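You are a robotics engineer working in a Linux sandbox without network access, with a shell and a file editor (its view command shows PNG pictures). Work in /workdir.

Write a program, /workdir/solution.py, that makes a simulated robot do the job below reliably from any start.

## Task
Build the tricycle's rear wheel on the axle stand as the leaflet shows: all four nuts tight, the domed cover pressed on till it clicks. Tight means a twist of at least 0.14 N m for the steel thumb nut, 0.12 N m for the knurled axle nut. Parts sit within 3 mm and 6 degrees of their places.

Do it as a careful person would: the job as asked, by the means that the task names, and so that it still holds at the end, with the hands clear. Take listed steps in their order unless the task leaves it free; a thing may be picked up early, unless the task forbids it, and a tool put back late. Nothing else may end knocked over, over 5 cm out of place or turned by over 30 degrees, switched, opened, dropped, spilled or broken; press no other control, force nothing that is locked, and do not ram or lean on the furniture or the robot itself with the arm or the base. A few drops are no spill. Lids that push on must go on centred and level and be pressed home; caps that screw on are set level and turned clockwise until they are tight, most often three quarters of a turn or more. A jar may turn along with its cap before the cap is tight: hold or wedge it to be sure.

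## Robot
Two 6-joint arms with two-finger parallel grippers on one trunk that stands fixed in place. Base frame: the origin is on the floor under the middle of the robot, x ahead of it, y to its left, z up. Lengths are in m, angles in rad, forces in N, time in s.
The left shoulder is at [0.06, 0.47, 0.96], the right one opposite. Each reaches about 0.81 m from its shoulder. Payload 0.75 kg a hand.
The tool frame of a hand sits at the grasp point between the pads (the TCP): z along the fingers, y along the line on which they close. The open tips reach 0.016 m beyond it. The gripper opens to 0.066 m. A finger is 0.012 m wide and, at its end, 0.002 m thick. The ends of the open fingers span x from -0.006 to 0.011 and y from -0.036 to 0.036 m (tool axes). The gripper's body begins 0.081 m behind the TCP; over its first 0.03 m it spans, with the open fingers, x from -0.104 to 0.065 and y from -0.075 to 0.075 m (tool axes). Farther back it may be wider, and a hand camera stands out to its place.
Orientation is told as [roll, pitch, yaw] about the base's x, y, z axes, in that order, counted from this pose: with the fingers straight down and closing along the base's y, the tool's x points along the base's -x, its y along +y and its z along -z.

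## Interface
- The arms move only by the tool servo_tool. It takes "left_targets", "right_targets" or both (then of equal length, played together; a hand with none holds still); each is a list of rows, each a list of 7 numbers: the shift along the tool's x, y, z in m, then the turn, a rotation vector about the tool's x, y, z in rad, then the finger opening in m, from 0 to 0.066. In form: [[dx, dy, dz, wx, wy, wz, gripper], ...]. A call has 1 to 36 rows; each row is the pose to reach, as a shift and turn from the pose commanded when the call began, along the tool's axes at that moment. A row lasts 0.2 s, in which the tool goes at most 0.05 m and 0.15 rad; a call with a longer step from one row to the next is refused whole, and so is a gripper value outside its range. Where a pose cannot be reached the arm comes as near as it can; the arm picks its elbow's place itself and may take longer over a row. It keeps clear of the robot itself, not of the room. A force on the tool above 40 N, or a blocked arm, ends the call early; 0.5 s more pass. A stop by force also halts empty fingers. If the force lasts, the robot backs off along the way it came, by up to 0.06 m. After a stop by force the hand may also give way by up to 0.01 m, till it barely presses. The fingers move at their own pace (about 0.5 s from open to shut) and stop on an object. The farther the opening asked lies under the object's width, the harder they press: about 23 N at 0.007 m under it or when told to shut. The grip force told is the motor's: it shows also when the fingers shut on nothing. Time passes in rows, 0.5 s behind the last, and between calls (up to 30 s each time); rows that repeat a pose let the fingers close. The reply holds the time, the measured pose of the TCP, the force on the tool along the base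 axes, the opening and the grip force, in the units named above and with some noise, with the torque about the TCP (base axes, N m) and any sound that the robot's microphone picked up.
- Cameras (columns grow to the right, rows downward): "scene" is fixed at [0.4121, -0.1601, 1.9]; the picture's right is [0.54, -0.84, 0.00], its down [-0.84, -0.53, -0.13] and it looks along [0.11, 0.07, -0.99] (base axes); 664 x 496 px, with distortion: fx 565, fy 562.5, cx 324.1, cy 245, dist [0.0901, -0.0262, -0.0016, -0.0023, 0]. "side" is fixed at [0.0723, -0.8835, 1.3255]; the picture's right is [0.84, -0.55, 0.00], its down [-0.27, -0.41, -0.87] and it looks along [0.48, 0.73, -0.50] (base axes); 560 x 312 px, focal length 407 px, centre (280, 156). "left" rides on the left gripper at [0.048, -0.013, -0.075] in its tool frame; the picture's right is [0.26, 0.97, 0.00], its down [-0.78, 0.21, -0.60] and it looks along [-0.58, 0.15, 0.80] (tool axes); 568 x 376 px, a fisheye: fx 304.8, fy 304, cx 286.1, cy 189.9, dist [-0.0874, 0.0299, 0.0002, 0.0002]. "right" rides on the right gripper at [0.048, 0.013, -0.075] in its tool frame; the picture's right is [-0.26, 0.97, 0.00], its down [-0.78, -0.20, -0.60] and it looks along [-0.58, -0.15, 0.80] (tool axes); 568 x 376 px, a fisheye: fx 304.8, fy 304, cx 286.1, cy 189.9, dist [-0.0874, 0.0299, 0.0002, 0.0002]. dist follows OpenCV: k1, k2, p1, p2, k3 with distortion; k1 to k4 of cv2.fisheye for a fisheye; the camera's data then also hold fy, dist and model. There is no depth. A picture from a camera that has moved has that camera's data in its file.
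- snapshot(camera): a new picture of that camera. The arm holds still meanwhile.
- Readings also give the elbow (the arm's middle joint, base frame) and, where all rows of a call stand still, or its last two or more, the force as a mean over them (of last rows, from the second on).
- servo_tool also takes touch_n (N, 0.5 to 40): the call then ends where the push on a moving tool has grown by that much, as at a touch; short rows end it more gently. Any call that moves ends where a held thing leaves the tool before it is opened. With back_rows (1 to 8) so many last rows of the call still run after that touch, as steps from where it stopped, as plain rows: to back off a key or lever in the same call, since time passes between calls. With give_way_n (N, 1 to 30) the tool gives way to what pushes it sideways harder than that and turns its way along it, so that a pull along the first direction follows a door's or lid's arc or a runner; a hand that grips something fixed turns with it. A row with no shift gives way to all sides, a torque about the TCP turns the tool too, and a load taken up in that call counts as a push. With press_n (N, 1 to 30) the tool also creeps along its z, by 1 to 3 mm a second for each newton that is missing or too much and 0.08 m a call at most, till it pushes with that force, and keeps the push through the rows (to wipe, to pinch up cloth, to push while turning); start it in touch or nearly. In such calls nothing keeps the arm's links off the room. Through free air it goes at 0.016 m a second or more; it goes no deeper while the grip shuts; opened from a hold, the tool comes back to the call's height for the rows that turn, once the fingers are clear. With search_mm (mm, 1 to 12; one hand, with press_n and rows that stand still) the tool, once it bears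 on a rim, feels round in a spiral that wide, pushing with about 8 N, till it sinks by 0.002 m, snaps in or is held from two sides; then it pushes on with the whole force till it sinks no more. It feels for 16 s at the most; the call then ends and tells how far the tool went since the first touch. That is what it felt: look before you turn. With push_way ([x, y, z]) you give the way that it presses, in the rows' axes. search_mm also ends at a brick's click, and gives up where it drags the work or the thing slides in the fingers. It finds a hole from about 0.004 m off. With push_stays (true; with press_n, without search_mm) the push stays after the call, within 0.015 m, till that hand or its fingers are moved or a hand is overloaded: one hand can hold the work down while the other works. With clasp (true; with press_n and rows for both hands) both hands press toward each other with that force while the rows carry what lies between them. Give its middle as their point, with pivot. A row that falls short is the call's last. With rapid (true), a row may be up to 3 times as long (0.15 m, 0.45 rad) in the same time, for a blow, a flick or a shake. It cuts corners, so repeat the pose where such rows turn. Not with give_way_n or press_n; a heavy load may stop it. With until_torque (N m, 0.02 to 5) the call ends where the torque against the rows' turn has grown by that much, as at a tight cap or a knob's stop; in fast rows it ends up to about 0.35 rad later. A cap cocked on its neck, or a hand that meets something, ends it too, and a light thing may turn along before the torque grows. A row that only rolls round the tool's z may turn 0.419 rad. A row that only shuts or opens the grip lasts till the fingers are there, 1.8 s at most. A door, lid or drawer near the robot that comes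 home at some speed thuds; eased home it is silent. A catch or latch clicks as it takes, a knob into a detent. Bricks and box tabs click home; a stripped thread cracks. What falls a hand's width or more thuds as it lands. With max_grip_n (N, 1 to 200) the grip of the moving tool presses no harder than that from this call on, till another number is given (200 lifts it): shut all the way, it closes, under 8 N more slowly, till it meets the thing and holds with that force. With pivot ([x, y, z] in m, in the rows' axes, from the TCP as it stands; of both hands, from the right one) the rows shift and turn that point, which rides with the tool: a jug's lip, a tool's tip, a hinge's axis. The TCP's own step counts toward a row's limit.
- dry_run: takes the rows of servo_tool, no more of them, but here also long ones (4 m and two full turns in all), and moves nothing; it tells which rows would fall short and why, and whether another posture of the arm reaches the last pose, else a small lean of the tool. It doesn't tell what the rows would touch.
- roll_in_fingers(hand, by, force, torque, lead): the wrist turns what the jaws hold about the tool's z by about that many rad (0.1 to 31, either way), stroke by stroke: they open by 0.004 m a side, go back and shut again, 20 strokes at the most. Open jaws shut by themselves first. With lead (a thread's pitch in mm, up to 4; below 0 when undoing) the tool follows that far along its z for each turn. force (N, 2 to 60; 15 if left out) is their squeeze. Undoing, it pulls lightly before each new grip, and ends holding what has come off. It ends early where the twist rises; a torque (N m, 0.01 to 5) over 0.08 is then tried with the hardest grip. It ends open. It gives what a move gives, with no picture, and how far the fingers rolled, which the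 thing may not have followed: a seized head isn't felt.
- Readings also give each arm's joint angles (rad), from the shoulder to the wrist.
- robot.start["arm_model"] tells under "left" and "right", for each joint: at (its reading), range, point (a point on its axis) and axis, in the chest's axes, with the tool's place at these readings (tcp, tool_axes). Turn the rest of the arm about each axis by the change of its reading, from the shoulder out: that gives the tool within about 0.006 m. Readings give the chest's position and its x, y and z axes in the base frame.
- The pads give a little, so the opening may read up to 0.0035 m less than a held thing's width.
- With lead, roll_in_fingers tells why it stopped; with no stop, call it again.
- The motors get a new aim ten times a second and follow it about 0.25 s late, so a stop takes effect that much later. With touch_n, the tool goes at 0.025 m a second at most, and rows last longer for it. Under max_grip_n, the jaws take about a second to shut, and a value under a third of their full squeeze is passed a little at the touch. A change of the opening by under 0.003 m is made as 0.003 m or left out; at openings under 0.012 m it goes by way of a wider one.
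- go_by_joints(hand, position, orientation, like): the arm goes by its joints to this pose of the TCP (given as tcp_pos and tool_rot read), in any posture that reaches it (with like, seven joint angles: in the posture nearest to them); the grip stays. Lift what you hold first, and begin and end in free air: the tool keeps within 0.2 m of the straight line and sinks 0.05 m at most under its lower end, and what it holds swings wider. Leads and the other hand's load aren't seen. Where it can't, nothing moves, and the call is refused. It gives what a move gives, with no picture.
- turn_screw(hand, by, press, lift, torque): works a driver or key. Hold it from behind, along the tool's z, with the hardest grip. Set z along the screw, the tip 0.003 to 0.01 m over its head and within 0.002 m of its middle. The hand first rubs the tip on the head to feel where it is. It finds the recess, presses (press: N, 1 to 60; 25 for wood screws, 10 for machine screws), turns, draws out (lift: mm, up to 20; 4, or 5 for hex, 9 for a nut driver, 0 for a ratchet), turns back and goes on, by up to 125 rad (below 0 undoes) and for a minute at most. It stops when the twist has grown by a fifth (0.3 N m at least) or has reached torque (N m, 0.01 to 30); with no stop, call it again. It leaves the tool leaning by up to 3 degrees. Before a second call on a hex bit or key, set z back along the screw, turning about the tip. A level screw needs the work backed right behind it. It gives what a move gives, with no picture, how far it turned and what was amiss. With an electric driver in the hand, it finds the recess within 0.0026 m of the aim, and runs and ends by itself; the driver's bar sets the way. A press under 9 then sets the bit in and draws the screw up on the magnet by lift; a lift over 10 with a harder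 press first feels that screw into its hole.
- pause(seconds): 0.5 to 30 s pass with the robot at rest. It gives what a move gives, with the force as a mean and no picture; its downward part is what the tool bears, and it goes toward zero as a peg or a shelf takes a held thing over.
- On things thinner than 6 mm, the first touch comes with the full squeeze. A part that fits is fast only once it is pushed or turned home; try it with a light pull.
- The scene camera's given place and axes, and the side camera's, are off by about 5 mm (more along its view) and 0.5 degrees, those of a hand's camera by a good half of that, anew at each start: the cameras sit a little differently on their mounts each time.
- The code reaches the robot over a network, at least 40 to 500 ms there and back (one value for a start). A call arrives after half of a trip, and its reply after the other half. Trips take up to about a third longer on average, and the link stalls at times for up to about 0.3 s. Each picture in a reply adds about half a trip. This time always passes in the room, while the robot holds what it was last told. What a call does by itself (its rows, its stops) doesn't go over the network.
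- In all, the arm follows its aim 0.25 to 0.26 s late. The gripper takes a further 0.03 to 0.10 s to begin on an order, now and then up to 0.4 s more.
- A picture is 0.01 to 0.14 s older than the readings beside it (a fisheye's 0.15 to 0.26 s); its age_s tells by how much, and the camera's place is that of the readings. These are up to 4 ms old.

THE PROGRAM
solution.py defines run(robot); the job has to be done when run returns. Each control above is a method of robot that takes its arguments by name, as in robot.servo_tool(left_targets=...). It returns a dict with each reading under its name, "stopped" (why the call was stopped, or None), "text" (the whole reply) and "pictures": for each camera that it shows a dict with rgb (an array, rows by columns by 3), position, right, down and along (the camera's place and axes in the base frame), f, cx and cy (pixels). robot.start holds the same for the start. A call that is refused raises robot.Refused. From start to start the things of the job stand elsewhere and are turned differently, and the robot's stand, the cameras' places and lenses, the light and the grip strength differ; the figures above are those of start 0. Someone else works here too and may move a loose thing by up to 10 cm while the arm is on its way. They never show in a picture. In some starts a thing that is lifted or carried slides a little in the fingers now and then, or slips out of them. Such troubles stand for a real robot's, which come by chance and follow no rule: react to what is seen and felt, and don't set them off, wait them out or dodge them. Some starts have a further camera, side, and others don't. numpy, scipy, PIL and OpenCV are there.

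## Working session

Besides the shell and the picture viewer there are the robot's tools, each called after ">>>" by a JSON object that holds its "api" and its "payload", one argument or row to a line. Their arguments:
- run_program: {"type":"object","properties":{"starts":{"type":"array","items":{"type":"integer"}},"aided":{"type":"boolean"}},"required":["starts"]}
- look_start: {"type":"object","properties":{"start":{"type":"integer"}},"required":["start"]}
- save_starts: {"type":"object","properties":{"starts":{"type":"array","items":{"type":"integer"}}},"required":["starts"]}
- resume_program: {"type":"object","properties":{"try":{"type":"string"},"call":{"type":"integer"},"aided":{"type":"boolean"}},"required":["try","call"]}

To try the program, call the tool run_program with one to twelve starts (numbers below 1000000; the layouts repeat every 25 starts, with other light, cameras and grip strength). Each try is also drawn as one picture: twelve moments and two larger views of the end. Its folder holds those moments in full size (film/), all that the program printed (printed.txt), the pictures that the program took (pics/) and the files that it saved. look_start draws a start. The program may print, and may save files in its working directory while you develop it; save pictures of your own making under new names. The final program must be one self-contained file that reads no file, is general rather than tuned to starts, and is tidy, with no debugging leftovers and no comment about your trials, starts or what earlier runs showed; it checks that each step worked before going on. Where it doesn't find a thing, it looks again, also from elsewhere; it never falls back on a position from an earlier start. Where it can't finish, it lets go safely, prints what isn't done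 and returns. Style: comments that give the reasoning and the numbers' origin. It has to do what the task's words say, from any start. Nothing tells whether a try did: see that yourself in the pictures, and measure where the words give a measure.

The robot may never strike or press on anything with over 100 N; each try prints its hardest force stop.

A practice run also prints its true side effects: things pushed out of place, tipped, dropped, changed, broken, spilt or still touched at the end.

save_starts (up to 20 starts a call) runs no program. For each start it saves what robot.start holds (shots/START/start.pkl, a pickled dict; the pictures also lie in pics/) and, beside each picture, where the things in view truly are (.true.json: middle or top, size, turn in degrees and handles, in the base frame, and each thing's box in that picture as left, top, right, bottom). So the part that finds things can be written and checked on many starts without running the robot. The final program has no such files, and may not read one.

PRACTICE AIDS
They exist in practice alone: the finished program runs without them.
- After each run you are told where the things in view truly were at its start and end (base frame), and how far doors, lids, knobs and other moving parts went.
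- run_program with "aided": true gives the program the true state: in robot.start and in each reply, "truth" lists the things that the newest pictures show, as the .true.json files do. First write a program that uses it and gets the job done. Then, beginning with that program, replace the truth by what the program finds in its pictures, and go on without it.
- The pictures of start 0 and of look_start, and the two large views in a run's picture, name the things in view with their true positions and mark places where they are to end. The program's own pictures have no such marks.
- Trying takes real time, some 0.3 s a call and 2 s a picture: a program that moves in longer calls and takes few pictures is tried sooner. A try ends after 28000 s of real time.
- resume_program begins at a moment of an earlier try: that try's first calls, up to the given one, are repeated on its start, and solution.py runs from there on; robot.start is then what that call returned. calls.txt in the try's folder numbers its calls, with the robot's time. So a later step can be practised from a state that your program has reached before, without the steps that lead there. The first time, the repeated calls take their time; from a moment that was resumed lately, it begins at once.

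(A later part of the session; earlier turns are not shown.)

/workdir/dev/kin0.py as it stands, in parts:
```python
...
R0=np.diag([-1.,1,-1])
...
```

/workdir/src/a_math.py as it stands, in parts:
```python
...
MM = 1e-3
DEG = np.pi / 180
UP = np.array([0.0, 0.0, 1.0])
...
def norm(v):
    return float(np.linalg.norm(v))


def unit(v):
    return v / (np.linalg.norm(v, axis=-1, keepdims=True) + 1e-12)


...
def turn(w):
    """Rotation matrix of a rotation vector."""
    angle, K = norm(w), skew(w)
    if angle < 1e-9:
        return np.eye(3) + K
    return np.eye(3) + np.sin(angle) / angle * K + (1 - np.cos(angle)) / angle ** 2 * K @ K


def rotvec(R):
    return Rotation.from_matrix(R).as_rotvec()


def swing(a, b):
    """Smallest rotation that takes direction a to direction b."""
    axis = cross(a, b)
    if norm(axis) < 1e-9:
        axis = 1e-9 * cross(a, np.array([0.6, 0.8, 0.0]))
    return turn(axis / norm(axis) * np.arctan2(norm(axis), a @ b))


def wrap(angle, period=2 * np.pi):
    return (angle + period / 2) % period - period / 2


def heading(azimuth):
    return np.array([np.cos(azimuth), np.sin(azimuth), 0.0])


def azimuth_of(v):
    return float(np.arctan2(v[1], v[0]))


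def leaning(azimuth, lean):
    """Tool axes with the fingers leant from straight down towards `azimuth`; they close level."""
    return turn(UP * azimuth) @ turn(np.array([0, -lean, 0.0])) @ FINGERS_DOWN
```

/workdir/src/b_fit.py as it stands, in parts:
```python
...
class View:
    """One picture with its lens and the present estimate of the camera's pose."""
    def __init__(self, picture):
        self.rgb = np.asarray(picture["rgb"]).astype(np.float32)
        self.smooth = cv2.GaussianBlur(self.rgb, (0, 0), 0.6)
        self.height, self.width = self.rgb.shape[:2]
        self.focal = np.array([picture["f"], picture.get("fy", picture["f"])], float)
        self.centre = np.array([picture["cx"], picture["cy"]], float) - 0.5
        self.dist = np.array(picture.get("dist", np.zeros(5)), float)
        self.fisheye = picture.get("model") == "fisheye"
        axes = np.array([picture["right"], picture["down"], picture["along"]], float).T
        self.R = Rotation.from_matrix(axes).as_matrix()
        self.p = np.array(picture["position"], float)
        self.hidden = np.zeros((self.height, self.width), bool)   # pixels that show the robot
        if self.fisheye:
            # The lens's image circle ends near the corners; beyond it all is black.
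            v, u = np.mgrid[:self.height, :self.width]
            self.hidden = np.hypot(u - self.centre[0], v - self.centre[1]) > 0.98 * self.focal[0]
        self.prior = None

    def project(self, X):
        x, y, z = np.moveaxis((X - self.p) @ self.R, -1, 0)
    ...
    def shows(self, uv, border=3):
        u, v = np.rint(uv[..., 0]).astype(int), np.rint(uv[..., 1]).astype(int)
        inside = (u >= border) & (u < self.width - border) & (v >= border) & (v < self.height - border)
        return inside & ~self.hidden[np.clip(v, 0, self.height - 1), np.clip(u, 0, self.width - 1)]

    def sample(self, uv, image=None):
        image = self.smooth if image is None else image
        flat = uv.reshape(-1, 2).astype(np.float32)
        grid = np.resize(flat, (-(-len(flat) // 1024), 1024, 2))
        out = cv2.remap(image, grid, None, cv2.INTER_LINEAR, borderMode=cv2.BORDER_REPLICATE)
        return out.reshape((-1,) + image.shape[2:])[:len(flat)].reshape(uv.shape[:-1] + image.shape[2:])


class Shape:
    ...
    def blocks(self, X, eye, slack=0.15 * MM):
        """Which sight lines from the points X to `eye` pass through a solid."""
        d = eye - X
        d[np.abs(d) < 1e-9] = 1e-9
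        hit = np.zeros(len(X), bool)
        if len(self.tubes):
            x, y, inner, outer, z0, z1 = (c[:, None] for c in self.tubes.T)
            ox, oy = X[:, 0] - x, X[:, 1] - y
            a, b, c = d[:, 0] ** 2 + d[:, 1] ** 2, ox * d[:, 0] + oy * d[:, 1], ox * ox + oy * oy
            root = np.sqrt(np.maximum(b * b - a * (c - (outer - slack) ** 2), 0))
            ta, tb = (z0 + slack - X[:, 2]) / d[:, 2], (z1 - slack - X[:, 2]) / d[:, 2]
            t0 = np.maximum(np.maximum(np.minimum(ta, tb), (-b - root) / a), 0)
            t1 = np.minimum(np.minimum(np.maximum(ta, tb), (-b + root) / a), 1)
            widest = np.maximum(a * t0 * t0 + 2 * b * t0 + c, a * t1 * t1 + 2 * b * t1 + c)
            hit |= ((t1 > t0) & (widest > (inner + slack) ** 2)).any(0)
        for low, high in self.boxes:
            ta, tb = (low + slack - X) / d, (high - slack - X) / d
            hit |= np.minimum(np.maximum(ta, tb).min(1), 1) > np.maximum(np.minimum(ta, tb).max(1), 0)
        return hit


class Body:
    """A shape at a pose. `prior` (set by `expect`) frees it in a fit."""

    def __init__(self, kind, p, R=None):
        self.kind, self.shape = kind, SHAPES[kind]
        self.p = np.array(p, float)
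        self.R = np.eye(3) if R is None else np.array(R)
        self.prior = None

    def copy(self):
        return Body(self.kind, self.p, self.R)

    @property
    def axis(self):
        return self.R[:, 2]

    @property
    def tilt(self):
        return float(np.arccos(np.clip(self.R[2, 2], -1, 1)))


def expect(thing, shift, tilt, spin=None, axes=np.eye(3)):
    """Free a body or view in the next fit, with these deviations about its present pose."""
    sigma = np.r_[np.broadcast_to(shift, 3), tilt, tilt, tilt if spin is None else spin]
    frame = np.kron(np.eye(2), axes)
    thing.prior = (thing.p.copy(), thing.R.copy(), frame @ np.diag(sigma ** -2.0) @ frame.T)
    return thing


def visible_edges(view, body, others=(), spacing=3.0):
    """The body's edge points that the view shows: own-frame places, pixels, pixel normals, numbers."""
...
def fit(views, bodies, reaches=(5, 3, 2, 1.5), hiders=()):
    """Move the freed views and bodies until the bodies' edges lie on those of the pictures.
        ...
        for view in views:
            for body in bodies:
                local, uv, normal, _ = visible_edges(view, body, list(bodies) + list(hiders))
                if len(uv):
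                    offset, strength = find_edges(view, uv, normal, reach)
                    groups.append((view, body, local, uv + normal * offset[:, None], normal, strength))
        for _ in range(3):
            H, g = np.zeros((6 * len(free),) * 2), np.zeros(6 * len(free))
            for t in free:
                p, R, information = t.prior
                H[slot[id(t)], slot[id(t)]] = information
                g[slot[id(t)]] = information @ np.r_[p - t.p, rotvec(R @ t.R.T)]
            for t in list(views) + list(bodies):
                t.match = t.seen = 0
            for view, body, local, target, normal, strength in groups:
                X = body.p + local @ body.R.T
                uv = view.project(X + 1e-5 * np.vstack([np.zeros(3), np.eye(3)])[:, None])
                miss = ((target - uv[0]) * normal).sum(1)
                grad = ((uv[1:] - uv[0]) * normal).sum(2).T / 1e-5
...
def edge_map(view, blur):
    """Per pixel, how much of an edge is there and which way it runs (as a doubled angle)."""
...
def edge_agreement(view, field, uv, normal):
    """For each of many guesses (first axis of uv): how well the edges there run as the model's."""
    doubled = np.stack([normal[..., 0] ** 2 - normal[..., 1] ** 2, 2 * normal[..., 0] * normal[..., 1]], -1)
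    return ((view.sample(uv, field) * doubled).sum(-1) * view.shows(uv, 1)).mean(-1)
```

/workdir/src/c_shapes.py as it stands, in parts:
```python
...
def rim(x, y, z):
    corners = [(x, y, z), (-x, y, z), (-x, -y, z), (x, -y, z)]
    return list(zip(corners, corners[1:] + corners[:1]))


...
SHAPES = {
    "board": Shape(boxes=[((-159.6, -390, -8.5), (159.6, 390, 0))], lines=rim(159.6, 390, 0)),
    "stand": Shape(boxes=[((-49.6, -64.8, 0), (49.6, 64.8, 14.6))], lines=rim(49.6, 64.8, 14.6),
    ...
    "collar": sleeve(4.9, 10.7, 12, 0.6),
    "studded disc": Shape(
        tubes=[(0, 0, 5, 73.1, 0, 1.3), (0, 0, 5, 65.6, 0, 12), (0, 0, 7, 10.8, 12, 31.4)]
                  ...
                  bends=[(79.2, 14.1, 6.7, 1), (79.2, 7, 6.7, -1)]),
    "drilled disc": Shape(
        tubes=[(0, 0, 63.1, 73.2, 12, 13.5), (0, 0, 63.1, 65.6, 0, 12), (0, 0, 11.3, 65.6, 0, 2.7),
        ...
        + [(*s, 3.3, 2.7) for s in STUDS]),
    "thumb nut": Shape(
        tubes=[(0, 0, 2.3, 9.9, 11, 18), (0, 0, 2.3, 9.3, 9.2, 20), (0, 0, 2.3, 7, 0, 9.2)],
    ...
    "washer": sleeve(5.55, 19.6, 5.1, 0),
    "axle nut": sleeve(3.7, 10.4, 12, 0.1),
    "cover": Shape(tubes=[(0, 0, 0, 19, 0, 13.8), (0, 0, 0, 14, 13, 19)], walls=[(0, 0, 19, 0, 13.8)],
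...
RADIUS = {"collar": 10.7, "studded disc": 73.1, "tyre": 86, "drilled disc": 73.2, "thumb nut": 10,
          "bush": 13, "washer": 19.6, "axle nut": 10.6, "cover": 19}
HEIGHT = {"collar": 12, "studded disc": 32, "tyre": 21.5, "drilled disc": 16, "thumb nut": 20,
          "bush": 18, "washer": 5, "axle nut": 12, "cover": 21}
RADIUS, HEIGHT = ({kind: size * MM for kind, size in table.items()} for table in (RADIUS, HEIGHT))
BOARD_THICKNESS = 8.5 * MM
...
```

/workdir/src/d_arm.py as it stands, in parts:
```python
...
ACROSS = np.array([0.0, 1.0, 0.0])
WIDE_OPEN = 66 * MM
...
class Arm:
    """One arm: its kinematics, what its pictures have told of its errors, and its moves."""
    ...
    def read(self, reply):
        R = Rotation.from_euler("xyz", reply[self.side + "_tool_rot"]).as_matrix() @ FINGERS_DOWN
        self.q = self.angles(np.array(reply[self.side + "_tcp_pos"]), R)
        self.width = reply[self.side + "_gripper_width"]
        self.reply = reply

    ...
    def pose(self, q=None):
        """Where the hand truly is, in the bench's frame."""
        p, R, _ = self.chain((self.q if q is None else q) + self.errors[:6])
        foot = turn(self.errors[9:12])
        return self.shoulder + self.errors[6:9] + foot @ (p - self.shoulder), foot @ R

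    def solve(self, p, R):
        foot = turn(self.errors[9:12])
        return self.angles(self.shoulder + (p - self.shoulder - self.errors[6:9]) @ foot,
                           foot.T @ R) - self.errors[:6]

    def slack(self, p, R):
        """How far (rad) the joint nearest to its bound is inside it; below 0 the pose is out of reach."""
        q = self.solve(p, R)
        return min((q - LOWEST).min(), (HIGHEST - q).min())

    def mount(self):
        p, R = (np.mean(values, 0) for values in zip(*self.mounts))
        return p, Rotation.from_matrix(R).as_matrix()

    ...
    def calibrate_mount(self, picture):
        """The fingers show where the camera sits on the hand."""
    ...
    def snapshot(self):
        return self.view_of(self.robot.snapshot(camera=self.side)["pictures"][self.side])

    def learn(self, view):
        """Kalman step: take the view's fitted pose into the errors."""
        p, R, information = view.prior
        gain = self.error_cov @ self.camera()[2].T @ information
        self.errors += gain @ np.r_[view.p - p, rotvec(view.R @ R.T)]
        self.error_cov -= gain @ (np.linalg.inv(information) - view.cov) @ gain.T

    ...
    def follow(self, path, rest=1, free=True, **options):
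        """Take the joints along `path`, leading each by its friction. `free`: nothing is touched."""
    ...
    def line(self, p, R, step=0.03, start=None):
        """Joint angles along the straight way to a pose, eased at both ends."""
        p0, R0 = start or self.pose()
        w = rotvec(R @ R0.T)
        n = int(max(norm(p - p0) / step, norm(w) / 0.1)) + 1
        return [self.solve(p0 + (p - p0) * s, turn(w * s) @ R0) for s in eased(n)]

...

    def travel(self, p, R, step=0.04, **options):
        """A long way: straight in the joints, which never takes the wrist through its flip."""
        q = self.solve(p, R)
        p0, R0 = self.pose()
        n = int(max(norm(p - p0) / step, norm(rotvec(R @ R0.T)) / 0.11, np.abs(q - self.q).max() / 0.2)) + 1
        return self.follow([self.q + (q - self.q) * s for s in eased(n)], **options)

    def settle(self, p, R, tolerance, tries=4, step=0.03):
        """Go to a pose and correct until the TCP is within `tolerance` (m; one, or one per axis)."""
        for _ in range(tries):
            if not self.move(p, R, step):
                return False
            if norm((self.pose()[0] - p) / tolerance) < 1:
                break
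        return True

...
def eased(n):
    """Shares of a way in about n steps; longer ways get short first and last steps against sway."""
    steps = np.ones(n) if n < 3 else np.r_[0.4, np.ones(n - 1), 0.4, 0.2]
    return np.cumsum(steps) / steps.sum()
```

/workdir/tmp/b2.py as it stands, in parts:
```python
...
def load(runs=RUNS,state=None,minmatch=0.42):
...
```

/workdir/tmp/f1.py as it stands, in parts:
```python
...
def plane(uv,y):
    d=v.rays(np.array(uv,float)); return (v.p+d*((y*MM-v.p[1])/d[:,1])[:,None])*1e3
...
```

```bash
cd /workdir; python3 - <<'E'
s=open('src/b_fit.py').read()
s=s.replace("""    for t in free:
        t.cov = covariance[slot[id(t)], slot[id(t)]]
""","""    for t in free:
        t.cov, t.prior = covariance[slot[id(t)], slot[id(t)]], None
""")
s=s.replace("""    @property
    def axis(self):""","""    @property
    def middle(self):
        return self.p + self.axis * HEIGHT[self.kind] / 2

    @property
    def axis(self):""")
open('src/b_fit.py','w').write(s)
s=open('src/d_arm.py').read()
s=s.replace('''    def learn(self, view):
        """Kalman step: take the view's fitted pose into the errors."""
        p, R, information = view.prior
''','''    def learn(self, view, prior):
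        """Kalman step: take the view's fitted pose into the errors."""
        p, R, information = prior
''')
open('src/d_arm.py','w').write(s)
s=open('src/c_shapes.py').read()
s=s.replace("lines=rim(159.6, 390, 0)),","\n                   lines=rim(159.6, 390, 0) + rim(160, 390, -8.5)),").replace("0))], \n","0))],\n")
open('src/c_shapes.py','w').write(s)
E
cat > src/e_find.py <<'E'


# ------------------------------------------------------ finding things in pictures

BIG = ("studded disc", "tyre", "drilled disc")
SMALL = ("collar", "thumb nut", "bush", "washer", "axle nut", "cover")
EITHER_WAY_UP = ("collar", "washer", "axle nut", "tyre")


def top_view(view, image, origin, half, pitch):
    """`image` laid on the level plane through the body `origin`: values, places, where it is seen."""
    x, y = np.meshgrid(*(np.arange(-h, h, pitch) for h in half), indexing="ij")
    places = origin.p + np.dstack([x, y, 0 * x]) @ origin.R.T
    uv = view.project(places)
    seen = view.shows(uv, 1) & ((places - view.p) @ view.R[:, 2] > 0.02)
    return view.sample(uv, image), places, seen


def peaks(score, apart, least, most):
    """Indices of the highest local maxima."""
    rows, columns = np.nonzero((score >= cv2.dilate(score, np.ones((apart, apart)))) & (score > least))
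    order = np.argsort(-score[rows, columns])[:most]
    return rows[order], columns[order]


def has_colour(kind, rgb):
    """From 0 to 1, how much each pixel has that thing's colour. Ratios stand any light."""
    r, g, b = np.moveaxis(rgb + 1, -1, 0)
    if kind == "board":
        value = np.minimum(((r - b) / (r + b) - 0.06) / 0.06, (1.5 - r / g) / 0.1) * (r > 0.7 * np.median(r))
    elif kind == "stand":
        value = np.minimum(g - r, g - b) / g / 0.06
    elif kind == "tyre":
        value = (0.85 * np.median(r) - np.maximum(r, g)) / (0.2 * np.median(r))
    else:
        value = (r / g - 1.4) / 0.2
    return np.clip(value, 0, 1).astype(np.float32)


def colour_places(view, kind, origin, half, yaw=0.0):
    """The likeliest places of a large thing: its colour within its outline and not around it."""
    pitch = 5 * MM
    colour, places, seen = top_view(view, has_colour(kind, view.smooth), origin, half, pitch)
    x, y = np.mgrid[-90:91, -90:91] * pitch
    if kind == "board":
        x, y = np.abs(x * np.cos(yaw) + y * np.sin(yaw)), np.abs(y * np.cos(yaw) - x * np.sin(yaw))
        inside, outside = (x < 0.16) & (y < 0.39), (x < 0.2) & (y < 0.43)
    else:
        radius, r = RADIUS.get(kind, 0.06), np.hypot(x, y)[66:-66, 66:-66]
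        inside, outside = (r < radius) & (r > (0.066 if kind == "tyre" else 0)), r < radius + 0.03
    kernel = inside / inside.sum() - (outside & ~inside) / (outside & ~inside).sum()
    score = cv2.filter2D((colour - 0.5) * seen, -1, kernel.astype(np.float32), borderType=cv2.BORDER_CONSTANT)
    best = peaks(score, 11, 0.12, 4)
    return list(zip(score[best], places[best]))


def knots(view, origin, half):
    """Places where edges of all directions meet within a small part's width."""
    field = edge_map(view, 0.5)
    field, places, seen = top_view(view, np.dstack([field, np.linalg.norm(field, axis=2)]), origin, half, 1.5 * MM)
    sight = view.p - places
    distance = np.linalg.norm(sight, axis=2)
    seen &= (distance < 0.42) & (sight[..., 2] > 0.3 * distance)
    field = cv2.GaussianBlur(field * seen[..., None], (0, 0), 6)
    # Edges are a few pixels wide at any distance, so near ones cover less of the plane.
    score = (field[..., 2] - np.linalg.norm(field[..., :2], axis=2)) * seen * 0.3 / distance
    return places[peaks(score.astype(np.float32), 15, 0.045, 14)]


def shifted_to_edges(view, field, body, radius, pitch, others=()):
    """Slide a guess over the level plane to where the picture's edges agree best; gives its merit."""
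    pixel = norm(body.p - view.p) / view.focal[0]
    local, uv, normal, _ = visible_edges(view, body, others, max(3, RADIUS.get(body.kind, 0.1) / pixel / 8))
    if len(uv) < 12:
        return -np.inf
    steps = np.arange(-radius, radius + 1e-9, pitch)
    shifts = np.array([(x, y, 0) for x in steps for y in steps])
    if body.kind in SMALL:      # a small part moves in the picture without changing its form
        uv = uv + (view.project(body.middle + shifts) - view.project(body.middle))[:, None]
    else:
        uv = view.project(body.p + local @ body.R.T + shifts[:, None])
    score = edge_agreement(view, field, uv, normal)
    body.p = body.p + shifts[score.argmax()]
    return score.max() * np.sqrt(len(normal))


def evidence(body):
    """After a fit: outline that lies on edges speaks for a guess, the rest against it."""
    return (body.match - 0.4) * body.seen


def colour_fits(view, body):
    """Tells apart what has nearly the same outline: the black collar from the brass nut, and so on."""
    angle = np.arange(24) * np.pi / 12
    ring = np.c_[np.cos(angle), np.sin(angle), 0 * angle]
    r = 0.75 * RADIUS[body.kind] if body.kind != "tyre" else 0.075
    own, around = (view.project(body.middle + points) for points in (r * ring @ body.R.T, 2.2 * r * ring))
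    own, around = own[view.shows(own)], around[view.shows(around)]
    if len(own) < 4 or len(around) < 4:
        return False
    (red, green, blue), ground = np.median(view.sample(own), 0) + 1, np.median(view.sample(around))
    dark, yellow = green < 0.62 * ground, (red - blue) / (red + blue) > 0.42
    if body.kind.endswith("disc"):
        return red > 1.4 * green
    if body.kind in ("collar", "tyre"):
        return green < 0.85 * ground and not yellow
    if body.kind == "axle nut":
        return yellow and red < 1.9 * green
    return not yellow and (not dark or body.kind in ("thumb nut", "washer"))
E
cat > src/f_bench.py <<'E'


# ------------------------------------------------------------- what lies where

WORK_AREA = (0.25, 0.57)    # half sizes, about the board's middle, of where parts are sought


class Bench:
    """The robot's picture of the work place, and the looking that keeps it true."""

    def __init__(self, robot):
        self.robot = robot
        self.left, self.right = self.arms = [Arm(robot, side) for side in ("left", "right")]
        self.board = self.stand = None
        self.loose, self.built = [], []

    def on_board(self, p):
        """How far (m) inside the board's edge a place is, and the way out over the nearest edge."""
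        local = (p - self.board.p) @ self.board.R
        inside = np.array([0.16, 0.39]) - np.abs(local[:2])
        i = inside.argmin()
        return inside[i], self.board.R[:, i] * np.sign(local[i])

    def floor(self, p):
        return self.board.p[2] - (BOARD_THICKNESS if self.on_board(p)[0] < 0 else 0)

    def held(self, arm):
        p, R = arm.pose()
        return [Body(arm.held.kind, p + R @ arm.held.p, R @ arm.held.R)] if arm.held else []

    def things(self, but=None):
        bodies = [self.stand] + self.built + self.loose + [b for arm in self.arms for b in self.held(arm)]
        return [body for body in bodies if body is not but]

    # Room for the hand.

    def clearance(self, p, R, opening, but=None):
        """Least distance from the hand at this pose to the table, the leaflet and the things on it."""
        X = p + hand_points(opening) @ R.T
        local = (X - self.board.p) @ self.board.R
        over_board = (np.abs(local[:, :2]) < (0.163, 0.393)).all(1)
        # The fingertips may come close to the table; their height is planned apart.
        gap = min((local[:, 2] + BOARD_THICKNESS * ~over_board).min() + 6 * MM,
                  (0.185 + 0.2 * local[:, 2] - local[:, 0]).min())      # the leaflet leans back behind the board
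        for body in [self.stand] + self.built + self.loose:
            if body is not but and norm(body.p - p) < 0.3:
                gap = min(gap, body.shape.distance((X - body.p) @ body.R).min())
        return gap

    def rest(self, arm):
        """Up and back beside the trunk, clear of the other arm's work and the scene camera's view."""
        p = np.array([0.24, 0.33 * np.sign(arm.shoulder[1]), 0.98])
        if norm(arm.pose()[0] - p) > 0.04:
            self.cross_to(arm, p, leaning(0.5 * azimuth_of(p - arm.shoulder), 0), rest=0)

    def cross_to(self, arm, p, R, **options):
        """Go to a pose over everything that stands in the way."""
        here, axes = arm.pose()
        for lift in np.arange(0, 0.2, 0.015):
            level = min(here[2], p[2]) + lift
            over = [np.r_[point[:2], max(point[2], level)] for point in (here, p)]
            start, end = arm.solve(over[0], axes), arm.solve(over[1], R)
            if all(self.clear_way(arm, *arm.pose(start + (end - start) * s)) for s in np.linspace(0, 1, 16)[1:-1]):
                break
        path = arm.line(over[0], axes) if over[0][2] > here[2] + 1 * MM else []
        path += arm.arc(start, end)
        path += arm.line(p, R, start=(over[1], R)) if over[1][2] > p[2] + 1 * MM else []
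        return arm.follow(path, **options)

    def clear_way(self, arm, p, R):
        """Whether a hand in passing, and what it holds, keeps a safe 15 mm from everything."""
        if self.stand is None:
            return p[2] > 0.9
        if arm.held:
            kind, axes = arm.held.kind, R @ arm.held.R
            angle = np.arange(24) * np.pi / 12
            ring = RADIUS[kind] * np.c_[np.cos(angle), np.sin(angle), 0 * angle]
            X = p + R @ arm.held.p + np.vstack([ring * s for s in (0, 0.25, 0.5, 0.75, 1)]) @ axes.T
            if X[:, 2].min() < self.board.p[2] + 0.012 or any(
                    body.shape.distance((X - body.p) @ body.R).min() < 0.013
                    for body in [self.stand] + self.built + self.loose):
                return False
        return p[2] > self.board.p[2] + 0.035 and self.clearance(p, R, arm.width) > 0.015

    # Looking.

    def look(self, arm):
        """A picture from the hand, its pose fitted to the board, the stand and the wheel so far."""
        view = arm.snapshot()
        prior, marks = view.prior, [self.board, self.stand] + self.built
        hiders = self.loose + self.held(arm)
        doubt = np.sqrt(np.trace(view.cov[3:, 3:])) + np.sqrt(np.trace(view.cov[:3, :3])) / 0.25
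        for attempt in (prior[1],) if doubt < 2 * DEG else self.likely_turns(view, marks, hiders):
            trial = copy.copy(view)
            trial.R = attempt
            fit([trial], marks, (10, 7, 5, 3, 2, 1.5) if doubt > 0.7 * DEG else (4, 2.5, 1.5), hiders)
            if trial.seen > 40 and trial.match > (0.5 if doubt > 2 * DEG else 0.4):
                if view.prior is not None or evidence(trial) > evidence(view):
                    view, best = (copy.copy(view), trial)[1], trial
        return view

    def likely_turns(self, view, marks, hiders):
        pass
E
echo
```

```text
(no output)
```

```bash
cd /workdir; python3 - <<'E'
s=open('src/f_bench.py').read()
s=s[:s.index("    def look(self, arm):")]
s+='''    def look(self, arm):
        """A picture from the hand, its pose fitted to the board, the stand and the wheel so far."""
        view = arm.snapshot()
        prior, marks = view.prior, [self.board, self.stand] + self.built
        hiders = self.loose + self.held(arm)
        doubt = np.sqrt(np.trace(view.cov[3:, 3:]))
        if doubt > 1.2 * DEG:
            turn_to_edges(view, marks, hiders, min(2.2 * doubt, 9 * DEG))
        fit([view], marks, (7, 5, 3, 2, 1.5) if doubt > 0.35 * DEG else (4, 2.5, 1.5), hiders)
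        view.placed = view.seen > 40 and view.match > 0.5
        if view.placed:
            arm.learn(view, prior)
        else:
            view.p, view.R = prior[:2]
        return view

    def look_at(self, arm, point, distance, leans=(-0.15, 0.05, 0.25, 0.45, 0.65), turns=(0, 0.3, -0.3, 0.6, -0.6)):
        """Look at a point from `distance` or a little more, as steeply as the arm can."""
        # Just short of the fingertips, the picture is free on both sides.
        sight = unit(np.array([-0.42, 0.0, 0.9]))
        outward = azimuth_of(point - arm.shoulder)
        for far, lean, off in itertools.product((distance, distance + 0.03, distance + 0.06), leans, turns):
            R = leaning(0.7 * outward + off, lean)
            p = point - R @ (arm.mount()[0] + far * sight)
            if arm.slack(p, R) > 0.04 and self.clearance(p, R, WIDE_OPEN) > 0.025:
                arm.opening = WIDE_OPEN
                self.cross_to(arm, p, R, rest=2)
                return self.look(arm)
        return None

    def recognise(self, view, place, kinds, radius=12 * MM):
        """The part of one of these kinds that best explains the edges near a place, or None."""
        field, others, guesses = view.edges(), self.things(), []
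        for kind in kinds:
            for body, resting in self.guesses(kind, place):
                merit = shifted_to_edges(view, field, body, radius, max(radius / 8, 1.5 * MM), others)
                guesses.append((merit * (1.15 if resting else 1), resting, body))
        best = None
        for merit, resting, body in sorted(guesses, key=lambda guess: -guess[0])[:6]:
            if merit > 0:
                self.refine(body, [view], resting, others, (4, 3, 2, 1.5))
                body.merit = evidence(body) * (1.2 if resting else 1)
                if (body.seen > 15 and body.match > 0.55 and colour_fits(view, body)
                        and (best is None or body.merit > best.merit)):
                    best = body
        return best

    def guesses(self, kind, place):
        """The ways in which a part may lie at a place, each with whether it stands flat."""
        inside, outward = self.on_board(place)
        top, radius, half = self.board.p[2], RADIUS[kind], HEIGHT[kind] / 2
        floors = [top] * (inside > -0.012) + [top - BOARD_THICKNESS] * (inside < 0.012 - radius)
        poses = [(floor + half, UP, True) for floor in floors]
        if kind in SMALL and kind not in EITHER_WAY_UP:
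            poses += [(floor + half, -UP, True) for floor in floors]
        if kind in SMALL and radius < 0.015:
            full = np.pi if kind in EITHER_WAY_UP else 2 * np.pi
            poses += [(floor + radius, heading(a), False) for floor in floors for a in np.arange(0, full, np.pi / 6)]
        if abs(inside + radius / 2) < radius + 0.012:    # half off the board, resting on its edge
            for tilt in (np.arcsin(min(BOARD_THICKNESS / (share * radius), 0.7)) for share in (1, 1.7)):
                poses.append((top - BOARD_THICKNESS + radius * np.sin(tilt) + half * np.cos(tilt),
                              UP * np.cos(tilt) + outward * np.sin(tilt), False))
        for z, axis, resting in poses:
            for spin in np.arange(0, 120, 10) * DEG if kind.endswith("disc") else (0,):
                yield Body(kind, np.r_[place[:2], z] - axis * half, swing(UP, axis) @ turn(UP * spin)), resting

    def refine(self, body, views, resting, others, reaches=(3, 2, 1.5)):
        """Fit a loose part; one that stands flat keeps its height and stays level."""
        spin = 0.1 if body.kind.endswith("disc") else 0.01
        if resting:
            expect(body, (0.01, 0.01, 0.4 * MM), 0.005, spin)
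        else:
            expect(body, (0.01, 0.01, 2 * MM), 0.2)
        fit(views, [body], reaches, others)
        body.resting = resting

    def note(self, body):
        """Enter a part that was seen, in place of what was believed to be there."""
        same = [old for old in self.loose if norm(old.middle - body.middle) < 0.016
                or (old.kind == body.kind and body.kind != "thumb nut")]
        if not same or body.merit > max(old.merit for old in same):
            self.loose = [old for old in self.loose if old not in same] + [body]

    def spot_small(self, view):
        """Note all small parts that a hand's picture shows."""
        plane = Body("board", self.board.p + UP * 0.01, self.board.R)
        for place in knots(view, plane, WORK_AREA):
            if all(body.shape.distance(((place - body.p) @ body.R)[None])[0] > 0.008
                   for body in self.things() if body.kind not in SMALL):
                body = self.recognise(view, place, SMALL)
                if body:
                    self.note(body)

    def spot_big(self, view, kinds=BIG):
        plane = Body("board", self.board.p + UP * 0.012, self.board.R)
        for group in (("tyre",), ("studded disc", "drilled disc")):
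            for _, place in colour_places(view, group[0], plane, WORK_AREA) if set(group) & set(kinds) else ():
                body = norm((place - self.stand.p)[:2]) > 0.1 and self.recognise(view, place, group)
                if body:
                    self.note(body)

    def find_board_and_stand(self, picture):
        """Fit both to a fixed camera's picture; they then define the bench's frame."""
        view = View(picture)
        reach = Body("board", (0.55, 0, 0.75))     # the area before the robot, at the height of a table
        _, place, yaw = max(((*best, yaw) for yaw in np.arange(-30, 31, 3) * DEG
                             for best in colour_places(view, "board", reach, (0.55, 0.9), yaw)[:1]),
                            key=lambda found: found[0], default=(0, None, 0))
        if place is None:
            return False
        board = Body("board", place, turn(UP * yaw))
        shifted_to_edges(view, view.edges(), board, 0.03, 0.003)
        fit([view], [expect(board, (0.02, 0.02, 0.005), 0.002, 0.05)], (8, 5, 3, 2, 1.5))
        for _, place in colour_places(view, "stand", board, (0.2, 0.43)):
            stands = [Body("stand", place, turn(UP * yaw)) for yaw in np.arange(0, 180, 6) * DEG]
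            stand = max(stands, key=lambda guess: shifted_to_edges(view, view.edges(), guess, 0.024, 0.003))
            fit([view], [expect(stand, (0.01, 0.01, 0.002), 0.002, 0.1)], (4, 3, 2, 1.5))
            if board.match > 0.45 and stand.match > 0.55:
                break
        else:
            return False
        # The board is level and the stand is on it, which the camera's given pose misses by a little.
        for _ in range(2):
            for body in (board, stand):
                body.p[2], body.R = board.p[2], turn(UP * azimuth_of(body.R[:, 0]))
                expect(body, (0.01, 0.01, 1e-5), 1e-4, 0.05)
            fit([expect(view, 0.008, 0.7 * DEG)], [board, stand], (3, 2, 1.5))
        self.board, self.stand = board, stand
        self.spot_big(view)
        return True


def hand_points(opening):
    """Points all over the fingers and the gripper's body, in the tool frame."""
    blade, root = FINGER
    share = np.linspace(0, 1, 9)[:, None, None]
    finger = np.vstack([(blade[:4] * (1 - share) + blade[[4, 6, 5, 7]] * share).reshape(-1, 3), root])
    finger = finger + ACROSS * opening / 2
    return np.vstack([finger, finger * (1, -1, 1), PALM])


def turn_to_edges(view, marks, hiders, span):
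    """Turn a view whose pose is off by degrees until the landmarks lie on their edges."""
    edges = [visible_edges(view, body, marks + hiders, 6) for body in marks]
    sight = np.vstack([body.p + edge[0] @ body.R.T for body, edge in zip(marks, edges)]) - view.p
    if len(sight) < 20:
        return
    fine, coarse = np.arange(-span, span, 0.7 * DEG), np.linspace(-span, span, 7)
    turns = Rotation.from_rotvec(np.array(list(itertools.product(fine, fine, coarse))) @ view.R.T).as_matrix()
    score = edge_agreement(view, edge_map(view, 2.5), view.project(view.p + sight @ turns),
                           np.vstack([edge[2] for edge in edges]))
    trials = []
    for i in np.argsort(-score)[[0, 3, 10]]:
        trials.append(copy.copy(view))
        trials[-1].R = turns[i] @ view.R
        fit(trials[-1:], marks, (10, 8, 5, 3), hiders)
    best = max(trials, key=evidence)
    view.p, view.R = best.p, best.R
'''
open('src/f_bench.py','w').write(s)

s=open('src/b_fit.py').read()
s=s.replace('''        self.prior = None

    def project(self, X):''','''        self.prior = self.field = None

    def edges(self):
        if self.field is None:
            self.field = edge_map(self, 1.0)
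        return self.field

    def project(self, X):''')
s=s.replace('''        return hit

''','''        return hit

    def distance(self, X):
        """From the points X to the nearest solid; 0 inside."""
        gaps = [np.linalg.norm(np.maximum(np.maximum(low - X, X - high), 0), axis=1) for low, high in self.boxes]
        for x, y, inner, outer, z0, z1 in self.tubes:
            r = np.hypot(X[:, 0] - x, X[:, 1] - y)
            gaps.append(np.hypot(r - np.clip(r, inner, outer), X[:, 2] - np.clip(X[:, 2], z0, z1)))
        return np.min(gaps, 0)

''',1)
open('src/b_fit.py','w').write(s)
s=open('src/d_arm.py').read()
a=s.index("    def travel(self"); b=s.index("    def settle(self")
s=s[:a]+'''    def arc(self, start, end, step=0.04):
        """A long way: straight in the joints, which never takes the wrist through its flip."""
        (p0, R0), (p1, R1) = self.pose(start), self.pose(end)
        n = int(max(norm(p1 - p0) / step, norm(rotvec(R1 @ R0.T)) / 0.11, np.abs(end - start).max() / 0.2)) + 1
        return [start + (end - start) * s for s in eased(n)]

'''+s[b:]
open('src/d_arm.py','w').write(s)
s=open('src/a_math.py').read()
s="import copy\nimport itertools\n\n"+s
open('src/a_math.py','w').write(s)
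E
cat > dev/lib2.py <<'E'
import sys,glob,json,pickle,os,time
sys.path.insert(0,'/workdir/dev')
from plot import *
_src='\n'.join(open(f).read() for f in sorted(glob.glob('/workdir/src/*.py')))
open('/tmp/_src.py','w').write(_src)
exec(compile(_src,'/tmp/_src.py','exec'),globals())
np.set_printoptions(precision=2,suppress=True,linewidth=200)
NAME={'black axle collar':'collar','studded wheel disc':'studded disc','solid tyre':'tyre','drilled wheel disc':'drilled disc','nylon wheel bush':'bush','thick axle washer':'washer','steel thumb nut':'thumb nut','knurled axle nut':'axle nut','domed axle cover':'cover','axle stand':'stand','wheel board':'board'}
def load_pic(f):
    d=json.load(open(f[:-4]+'.json')); d['rgb']=cv2.imread(f)[...,::-1].copy(); return d
def pics(run,cam=None):
    return sorted(glob.glob(run+'/pics/*_%s.png'%(cam or '*')),key=lambda f:int(os.path.basename(f).split('_')[0]))
def overlay(view,bodies,scale=2,crop=None,hiders=(),gain=1.0,flip=False,mask=False):
    im=np.clip(view.rgb[...,::-1]*gain,0,255).astype(np.uint8)
    if mask: im[view.hidden]=im[view.hidden]//2+(40,0,40)
    x0,y0,x1,y1=[int(c) for c in crop] if crop is not None else (0,0,view.width,view.height)
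    x0=max(x0,0);y0=max(y0,0)
    im=cv2.resize(im[y0:y1,x0:x1],None,fx=scale,fy=scale,interpolation=cv2.INTER_CUBIC)
    for i,b in enumerate(bodies):
        l,uv,n,num=visible_edges(view,b,list(bodies)+list(hiders))
        for u in uv:
            c=((u-(x0,y0)+0.5)*scale-0.5)
            cv2.circle(im,(int(c[0]*16),int(c[1]*16)),14 if scale>=2 else 8,[(255,255,0),(255,0,255),(0,255,0),(0,255,255)][i%4],-1,cv2.LINE_AA,4)
    return im[::-1,::-1].copy() if flip else im
def start_truth(s):
    d={}
    for f in glob.glob(f'/workdir/shots/{s}/pics/*.true.json'):
        for t in json.load(open(f))['things']: d[(t['name'],tuple(t['centre']))]=t
    return list(d.values())
E
cat > tmp/t1.py <<'E'
import sys; sys.path.insert(0,'dev')
from lib2 import *
class R: pass
ims=[]
for s in range(int(sys.argv[1]),int(sys.argv[2])):
    r=R(); r.start=pickle.load(open(f'shots/{s}/start.pkl','rb')); b=Bench(r); t0=time.time()
    m=[a.calibrate_mount(r.start['pictures'][a.side]) for a in b.arms]; t1=time.time()
    ok=b.find_board_and_stand(r.start['pictures']['scene']); T=start_truth(s)
    if not ok: print(s,m,'FAIL'); continue
    w=[t for t in T if 'washer' in t['name']][0]['centre']; S=np.array([w[0]+0.15,w[1]-0.23,0.7487]); off=b.stand.p-S
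    out=''
    for x in b.loose:
        t=[t for t in T if NAME[t['name']]==x.kind][0]; out+=' %s %.2f %s t%d/%d'%(x.kind[:4],x.match,((x.middle-off-t['centre'])*1e3).round(),x.tilt/DEG,t['tilt'])
    print(s,all(m),'%.1fs %.1fs'%(t1-t0,time.time()-t1),'off',(off*1e3).round(),'rel',((b.stand.p-b.board.p)@b.board.R*1e3).round(1)[:2],'yaw %.1f %.1f'%(azimuth_of(b.board.R[:,0])/DEG,wrap(azimuth_of(b.stand.R[:,0]),np.pi)/DEG),'m %.2f %.2f'%(b.board.match,b.stand.match),out)
E
python3 tmp/t1.py 0 13 > tmp/o1 2>&1 & python3 tmp/t1.py 13 25 > tmp/o2 2>&1; wait; cat tmp/o1 tmp/o2
```

```text
Traceback (most recent call last):
  File "/workdir/tmp/t1.py", line 8, in <module>
    ok=b.find_board_and_stand(r.start['pictures']['scene']); T=start_truth(s)
  File "/tmp/_src.py", line 993, in find_board_and_stand
    self.spot_big(view)
    ~~~~~~~~~~~~~^^^^^^
  File "/tmp/_src.py", line 962, in spot_big
    body = norm((place - self.stand.p)[:2]) > 0.1 and self.recognise(view, place, group)
                                                      ~~~~~~~~~~~~~~^^^^^^^^^^^^^^^^^^^^
  File "/tmp/_src.py", line 899, in recognise
    for body, resting in self.guesses(kind, place):
                         ~~~~~~~~~~~~^^^^^^^^^^^^^
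  File "/tmp/_src.py", line 916, in guesses
    floors = [top] * (inside > -0.012) + [top - BOARD_THICKNESS] * (inside < 0.012 - radius)
             ~~~~~~^~~~~~~~~~~~~~~~~~~
TypeError: can't multiply sequence by non-int of type 'numpy.bool'
Traceback (most recent call last):
  File "/workdir/tmp/t1.py", line 8, in <module>
    ok=b.find_board_and_stand(r.start['pictures']['scene']); T=start_truth(s)
  File "/tmp/_src.py", line 993, in find_board_and_stand
    self.spot_big(view)
    ~~~~~~~~~~~~~^^^^^^
  File "/tmp/_src.py", line 962, in spot_big
    body = norm((place - self.stand.p)[:2]) > 0.1 and self.recognise(view, place, group)
                                                      ~~~~~~~~~~~~~~^^^^^^^^^^^^^^^^^^^^
  File "/tmp/_src.py", line 899, in recognise
    for body, resting in self.guesses(kind, place):
                         ~~~~~~~~~~~~^^^^^^^^^^^^^
  File "/tmp/_src.py", line 916, in guesses
    floors = [top] * (inside > -0.012) + [top - BOARD_THICKNESS] * (inside < 0.012 - radius)
             ~~~~~~^~~~~~~~~~~~~~~~~~~
TypeError: can't multiply sequence by non-int of type 'numpy.bool'
```

```bash
cd /workdir; python3 - <<'E'
s=open('src/f_bench.py').read()
s=s.replace("floors = [top] * (inside > -0.012) + [top - BOARD_THICKNESS] * (inside < 0.012 - radius)","floors = [z for z, there in ((top, inside > -0.012), (top - BOARD_THICKNESS, inside < 0.012 - radius)) if there]")
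open('src/f_bench.py','w').write(s)
E
export OMP_NUM_THREADS=1 OPENBLAS_NUM_THREADS=1; python3 tmp/t1.py 0 13 > tmp/o1 2>&1 & python3 tmp/t1.py 13 25 > tmp/o2 2>&1; wait; cat tmp/o1 tmp/o2
```

```text
0 True 0.4s 0.9s off [-8.  6.  8.] rel [41.5  1.8] yaw 0.4 0.3 m 0.77 0.78  tyre 0.94 [-4. -1. -1.] t0/0 stud 0.67 [ 0. -2. -0.] t0/0 dril 0.59 [ 1. -3.  1.] t0/8
1 True 0.2s 0.9s off [-8.  8.  7.] rel [40.3  0.3] yaw 0.5 0.5 m 0.73 0.83  tyre 0.94 [-2.  0. -1.] t0/0 stud 0.80 [ 1.  0. -0.] t0/0
2 True 0.2s 0.9s off [ -1.  -5. -13.] rel [40.5 -0.6] yaw -0.1 -0.2 m 0.77 0.80  tyre 0.92 [ 0.  1. -0.] t0/0 stud 0.85 [-1.  0. -0.] t0/0
3 True 0.3s 1.1s off [-3.  1. -4.] rel [40.1  0.1] yaw 0.1 -0.2 m 0.75 0.79  tyre 0.96 [-0. -0. -1.] t0/0 stud 0.78 [ 1.  1. -0.] t0/0
4 [True, True] FAIL
5 True 0.3s 1.6s off [ 9. -2.  0.] rel [40.5  0.4] yaw -0.4 -0.1 m 0.75 0.85  tyre 0.95 [ 1. -0. -1.] t0/0 stud 0.80 [-2. -1. -0.] t0/0
6 True 0.2s 1.3s off [-2.  0.  3.] rel [40.3 -0.2] yaw -0.2 -0.3 m 0.79 0.86  tyre 0.97 [ 1.  0. -1.] t0/0 stud 0.86 [-1.  0. -0.] t0/0
7 [True, True] FAIL
8 True 0.3s 0.9s off [ 2.  3. -1.] rel [40.8 -0.6] yaw 0.4 0.4 m 0.78 0.88  tyre 0.96 [-2.  2. -0.] t0/0 stud 0.87 [ 1.  1. -0.] t0/0 dril 0.69 [ 2. -2. -0.] t0/0
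9 True 0.3s 0.7s off [ 3. -7. -8.] rel [40.8  0.9] yaw -0.4 -0.4 m 0.74 0.85  tyre 0.94 [ 1. -1. -1.] t0/0 stud 0.73 [-1. -1. -0.] t0/0 dril 0.76 [-3. -0. -0.] t0/0
10 True 0.2s 0.6s off [ 2.  9. -2.] rel [40.4 -2.1] yaw 0.6 0.4 m 0.72 0.89  tyre 0.88 [-2.  2. -0.] t0/0 stud 0.87 [ 2.  1. -0.] t0/0 dril 0.66 [ 2. -0. -0.] t0/0
11 True 0.2s 0.7s off [-0.  5.  0.] rel [41.2  0.3] yaw -0.3 -0.4 m 0.77 0.87  tyre 0.92 [ 1.  1. -0.] t0/0 stud 0.84 [-2. -0. -0.] t0/0 dril 0.69 [-3. -1. -0.] t0/0
12 True 0.2s 0.9s off [ 7. -4. -8.] rel [39.6 -0.3] yaw 0.1 0.1 m 0.78 0.83  tyre 0.96 [ 0.  0. -1.] t0/0 stud 0.86 [ 1.  0. -0.] t0/0 dril 0.70 [ 1. -0. -0.] t0/0
13 True 0.3s 1.2s off [5. 5. 5.] rel [40.2 -0.2] yaw 0.0 -0.0 m 0.73 0.88  tyre 0.95 [-0. -0. -1.] t0/0 stud 0.84 [-0.  0. -0.] t0/0 dril 0.70 [ 1.  0. -0.] t0/0
14 True 0.3s 1.4s off [ 12. -11.  -5.] rel [40.1  0.4] yaw -0.5 -0.4 m 0.69 0.86  tyre 0.96 [ 2. -0. -1.] t0/0 stud 0.84 [-2. -0. -0.] t0/0
15 True 0.2s 0.9s off [ 2.  5. -7.] rel [40.5  0.1] yaw 0.1 0.1 m 0.63 0.83  tyre 0.95 [-1. -0. -1.] t0/0 stud 0.81 [ 0.  0. -0.] t0/0 dril 0.73 [ 1. -0. -0.] t0/0
16 True 0.2s 0.8s off [10. -7. -1.] rel [40.2 -0.1] yaw -0.4 -0.4 m 0.72 0.88  tyre 0.95 [ 2.  0. -1.] t0/0 stud 0.88 [-2. -0. -0.] t0/0 dril 0.74 [-2.  1. -1.] t6/7
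17 True 0.3s 1.0s off [ 3. -5. -9.] rel [40.5  0.4] yaw -0.1 -0.1 m 0.64 0.84  tyre 0.90 [-0. -0. -1.] t0/0 stud 0.84 [-1. -1. -0.] t0/0 dril 0.76 [-1. -0. -0.] t0/0
18 True 0.3s 0.7s off [ 2.  8. -8.] rel [40.3  0.1] yaw -0.1 -0.1 m 0.79 0.88  tyre 0.56 [ 1. -0. -1.] t0/0 dril 0.71 [-0.  1. -0.] t0/0 stud 0.87 [-1. -0. -0.] t0/0
19 True 0.3s 1.4s off [-6.  4. -7.] rel [40.5  0.7] yaw 0.3 0.2 m 0.74 0.87  tyre 0.95 [-2. -0. -1.] t0/0 stud 0.84 [ 0. -0. -0.] t0/0
20 True 0.3s 0.9s off [-4.  1. -0.] rel [40.3  0.1] yaw 0.3 0.4 m 0.73 0.88  tyre 0.95 [-2.  0. -1.] t0/0 stud 0.86 [ 1.  0. -0.] t0/0
21 True 0.3s 0.9s off [  1.   1. -12.] rel [40.2  0.6] yaw -0.1 -0.0 m 0.77 0.87  tyre 0.95 [ 0. -1. -1.] t0/0 stud 0.83 [-1. -0. -0.] t0/0
22 True 0.2s 0.9s off [-1. -2. -5.] rel [40.3 -0. ] yaw 0.3 0.2 m 0.82 0.89  tyre 0.91 [-2. -0. -1.] t0/0 dril 0.71 [ 2. -0. -0.] t0/0 stud 0.87 [ 1. -0. -0.] t0/0
23 True 0.2s 1.4s off [-9. -0. -4.] rel [40.5 -0.1] yaw 0.2 0.1 m 0.73 0.84  tyre 0.94 [-1.  0. -1.] t0/0 stud 0.82 [ 0. -0. -0.] t0/0
24 True 0.3s 0.9s off [ -5. -16.  -4.] rel [40.3  0.1] yaw -0.3 -0.2 m 0.79 0.89  tyre 0.96 [ 1.  0. -1.] t0/0 stud 0.85 [-1. -0. -0.] t0/0 dril 0.72 [-1.  0. -0.] t0/0
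```

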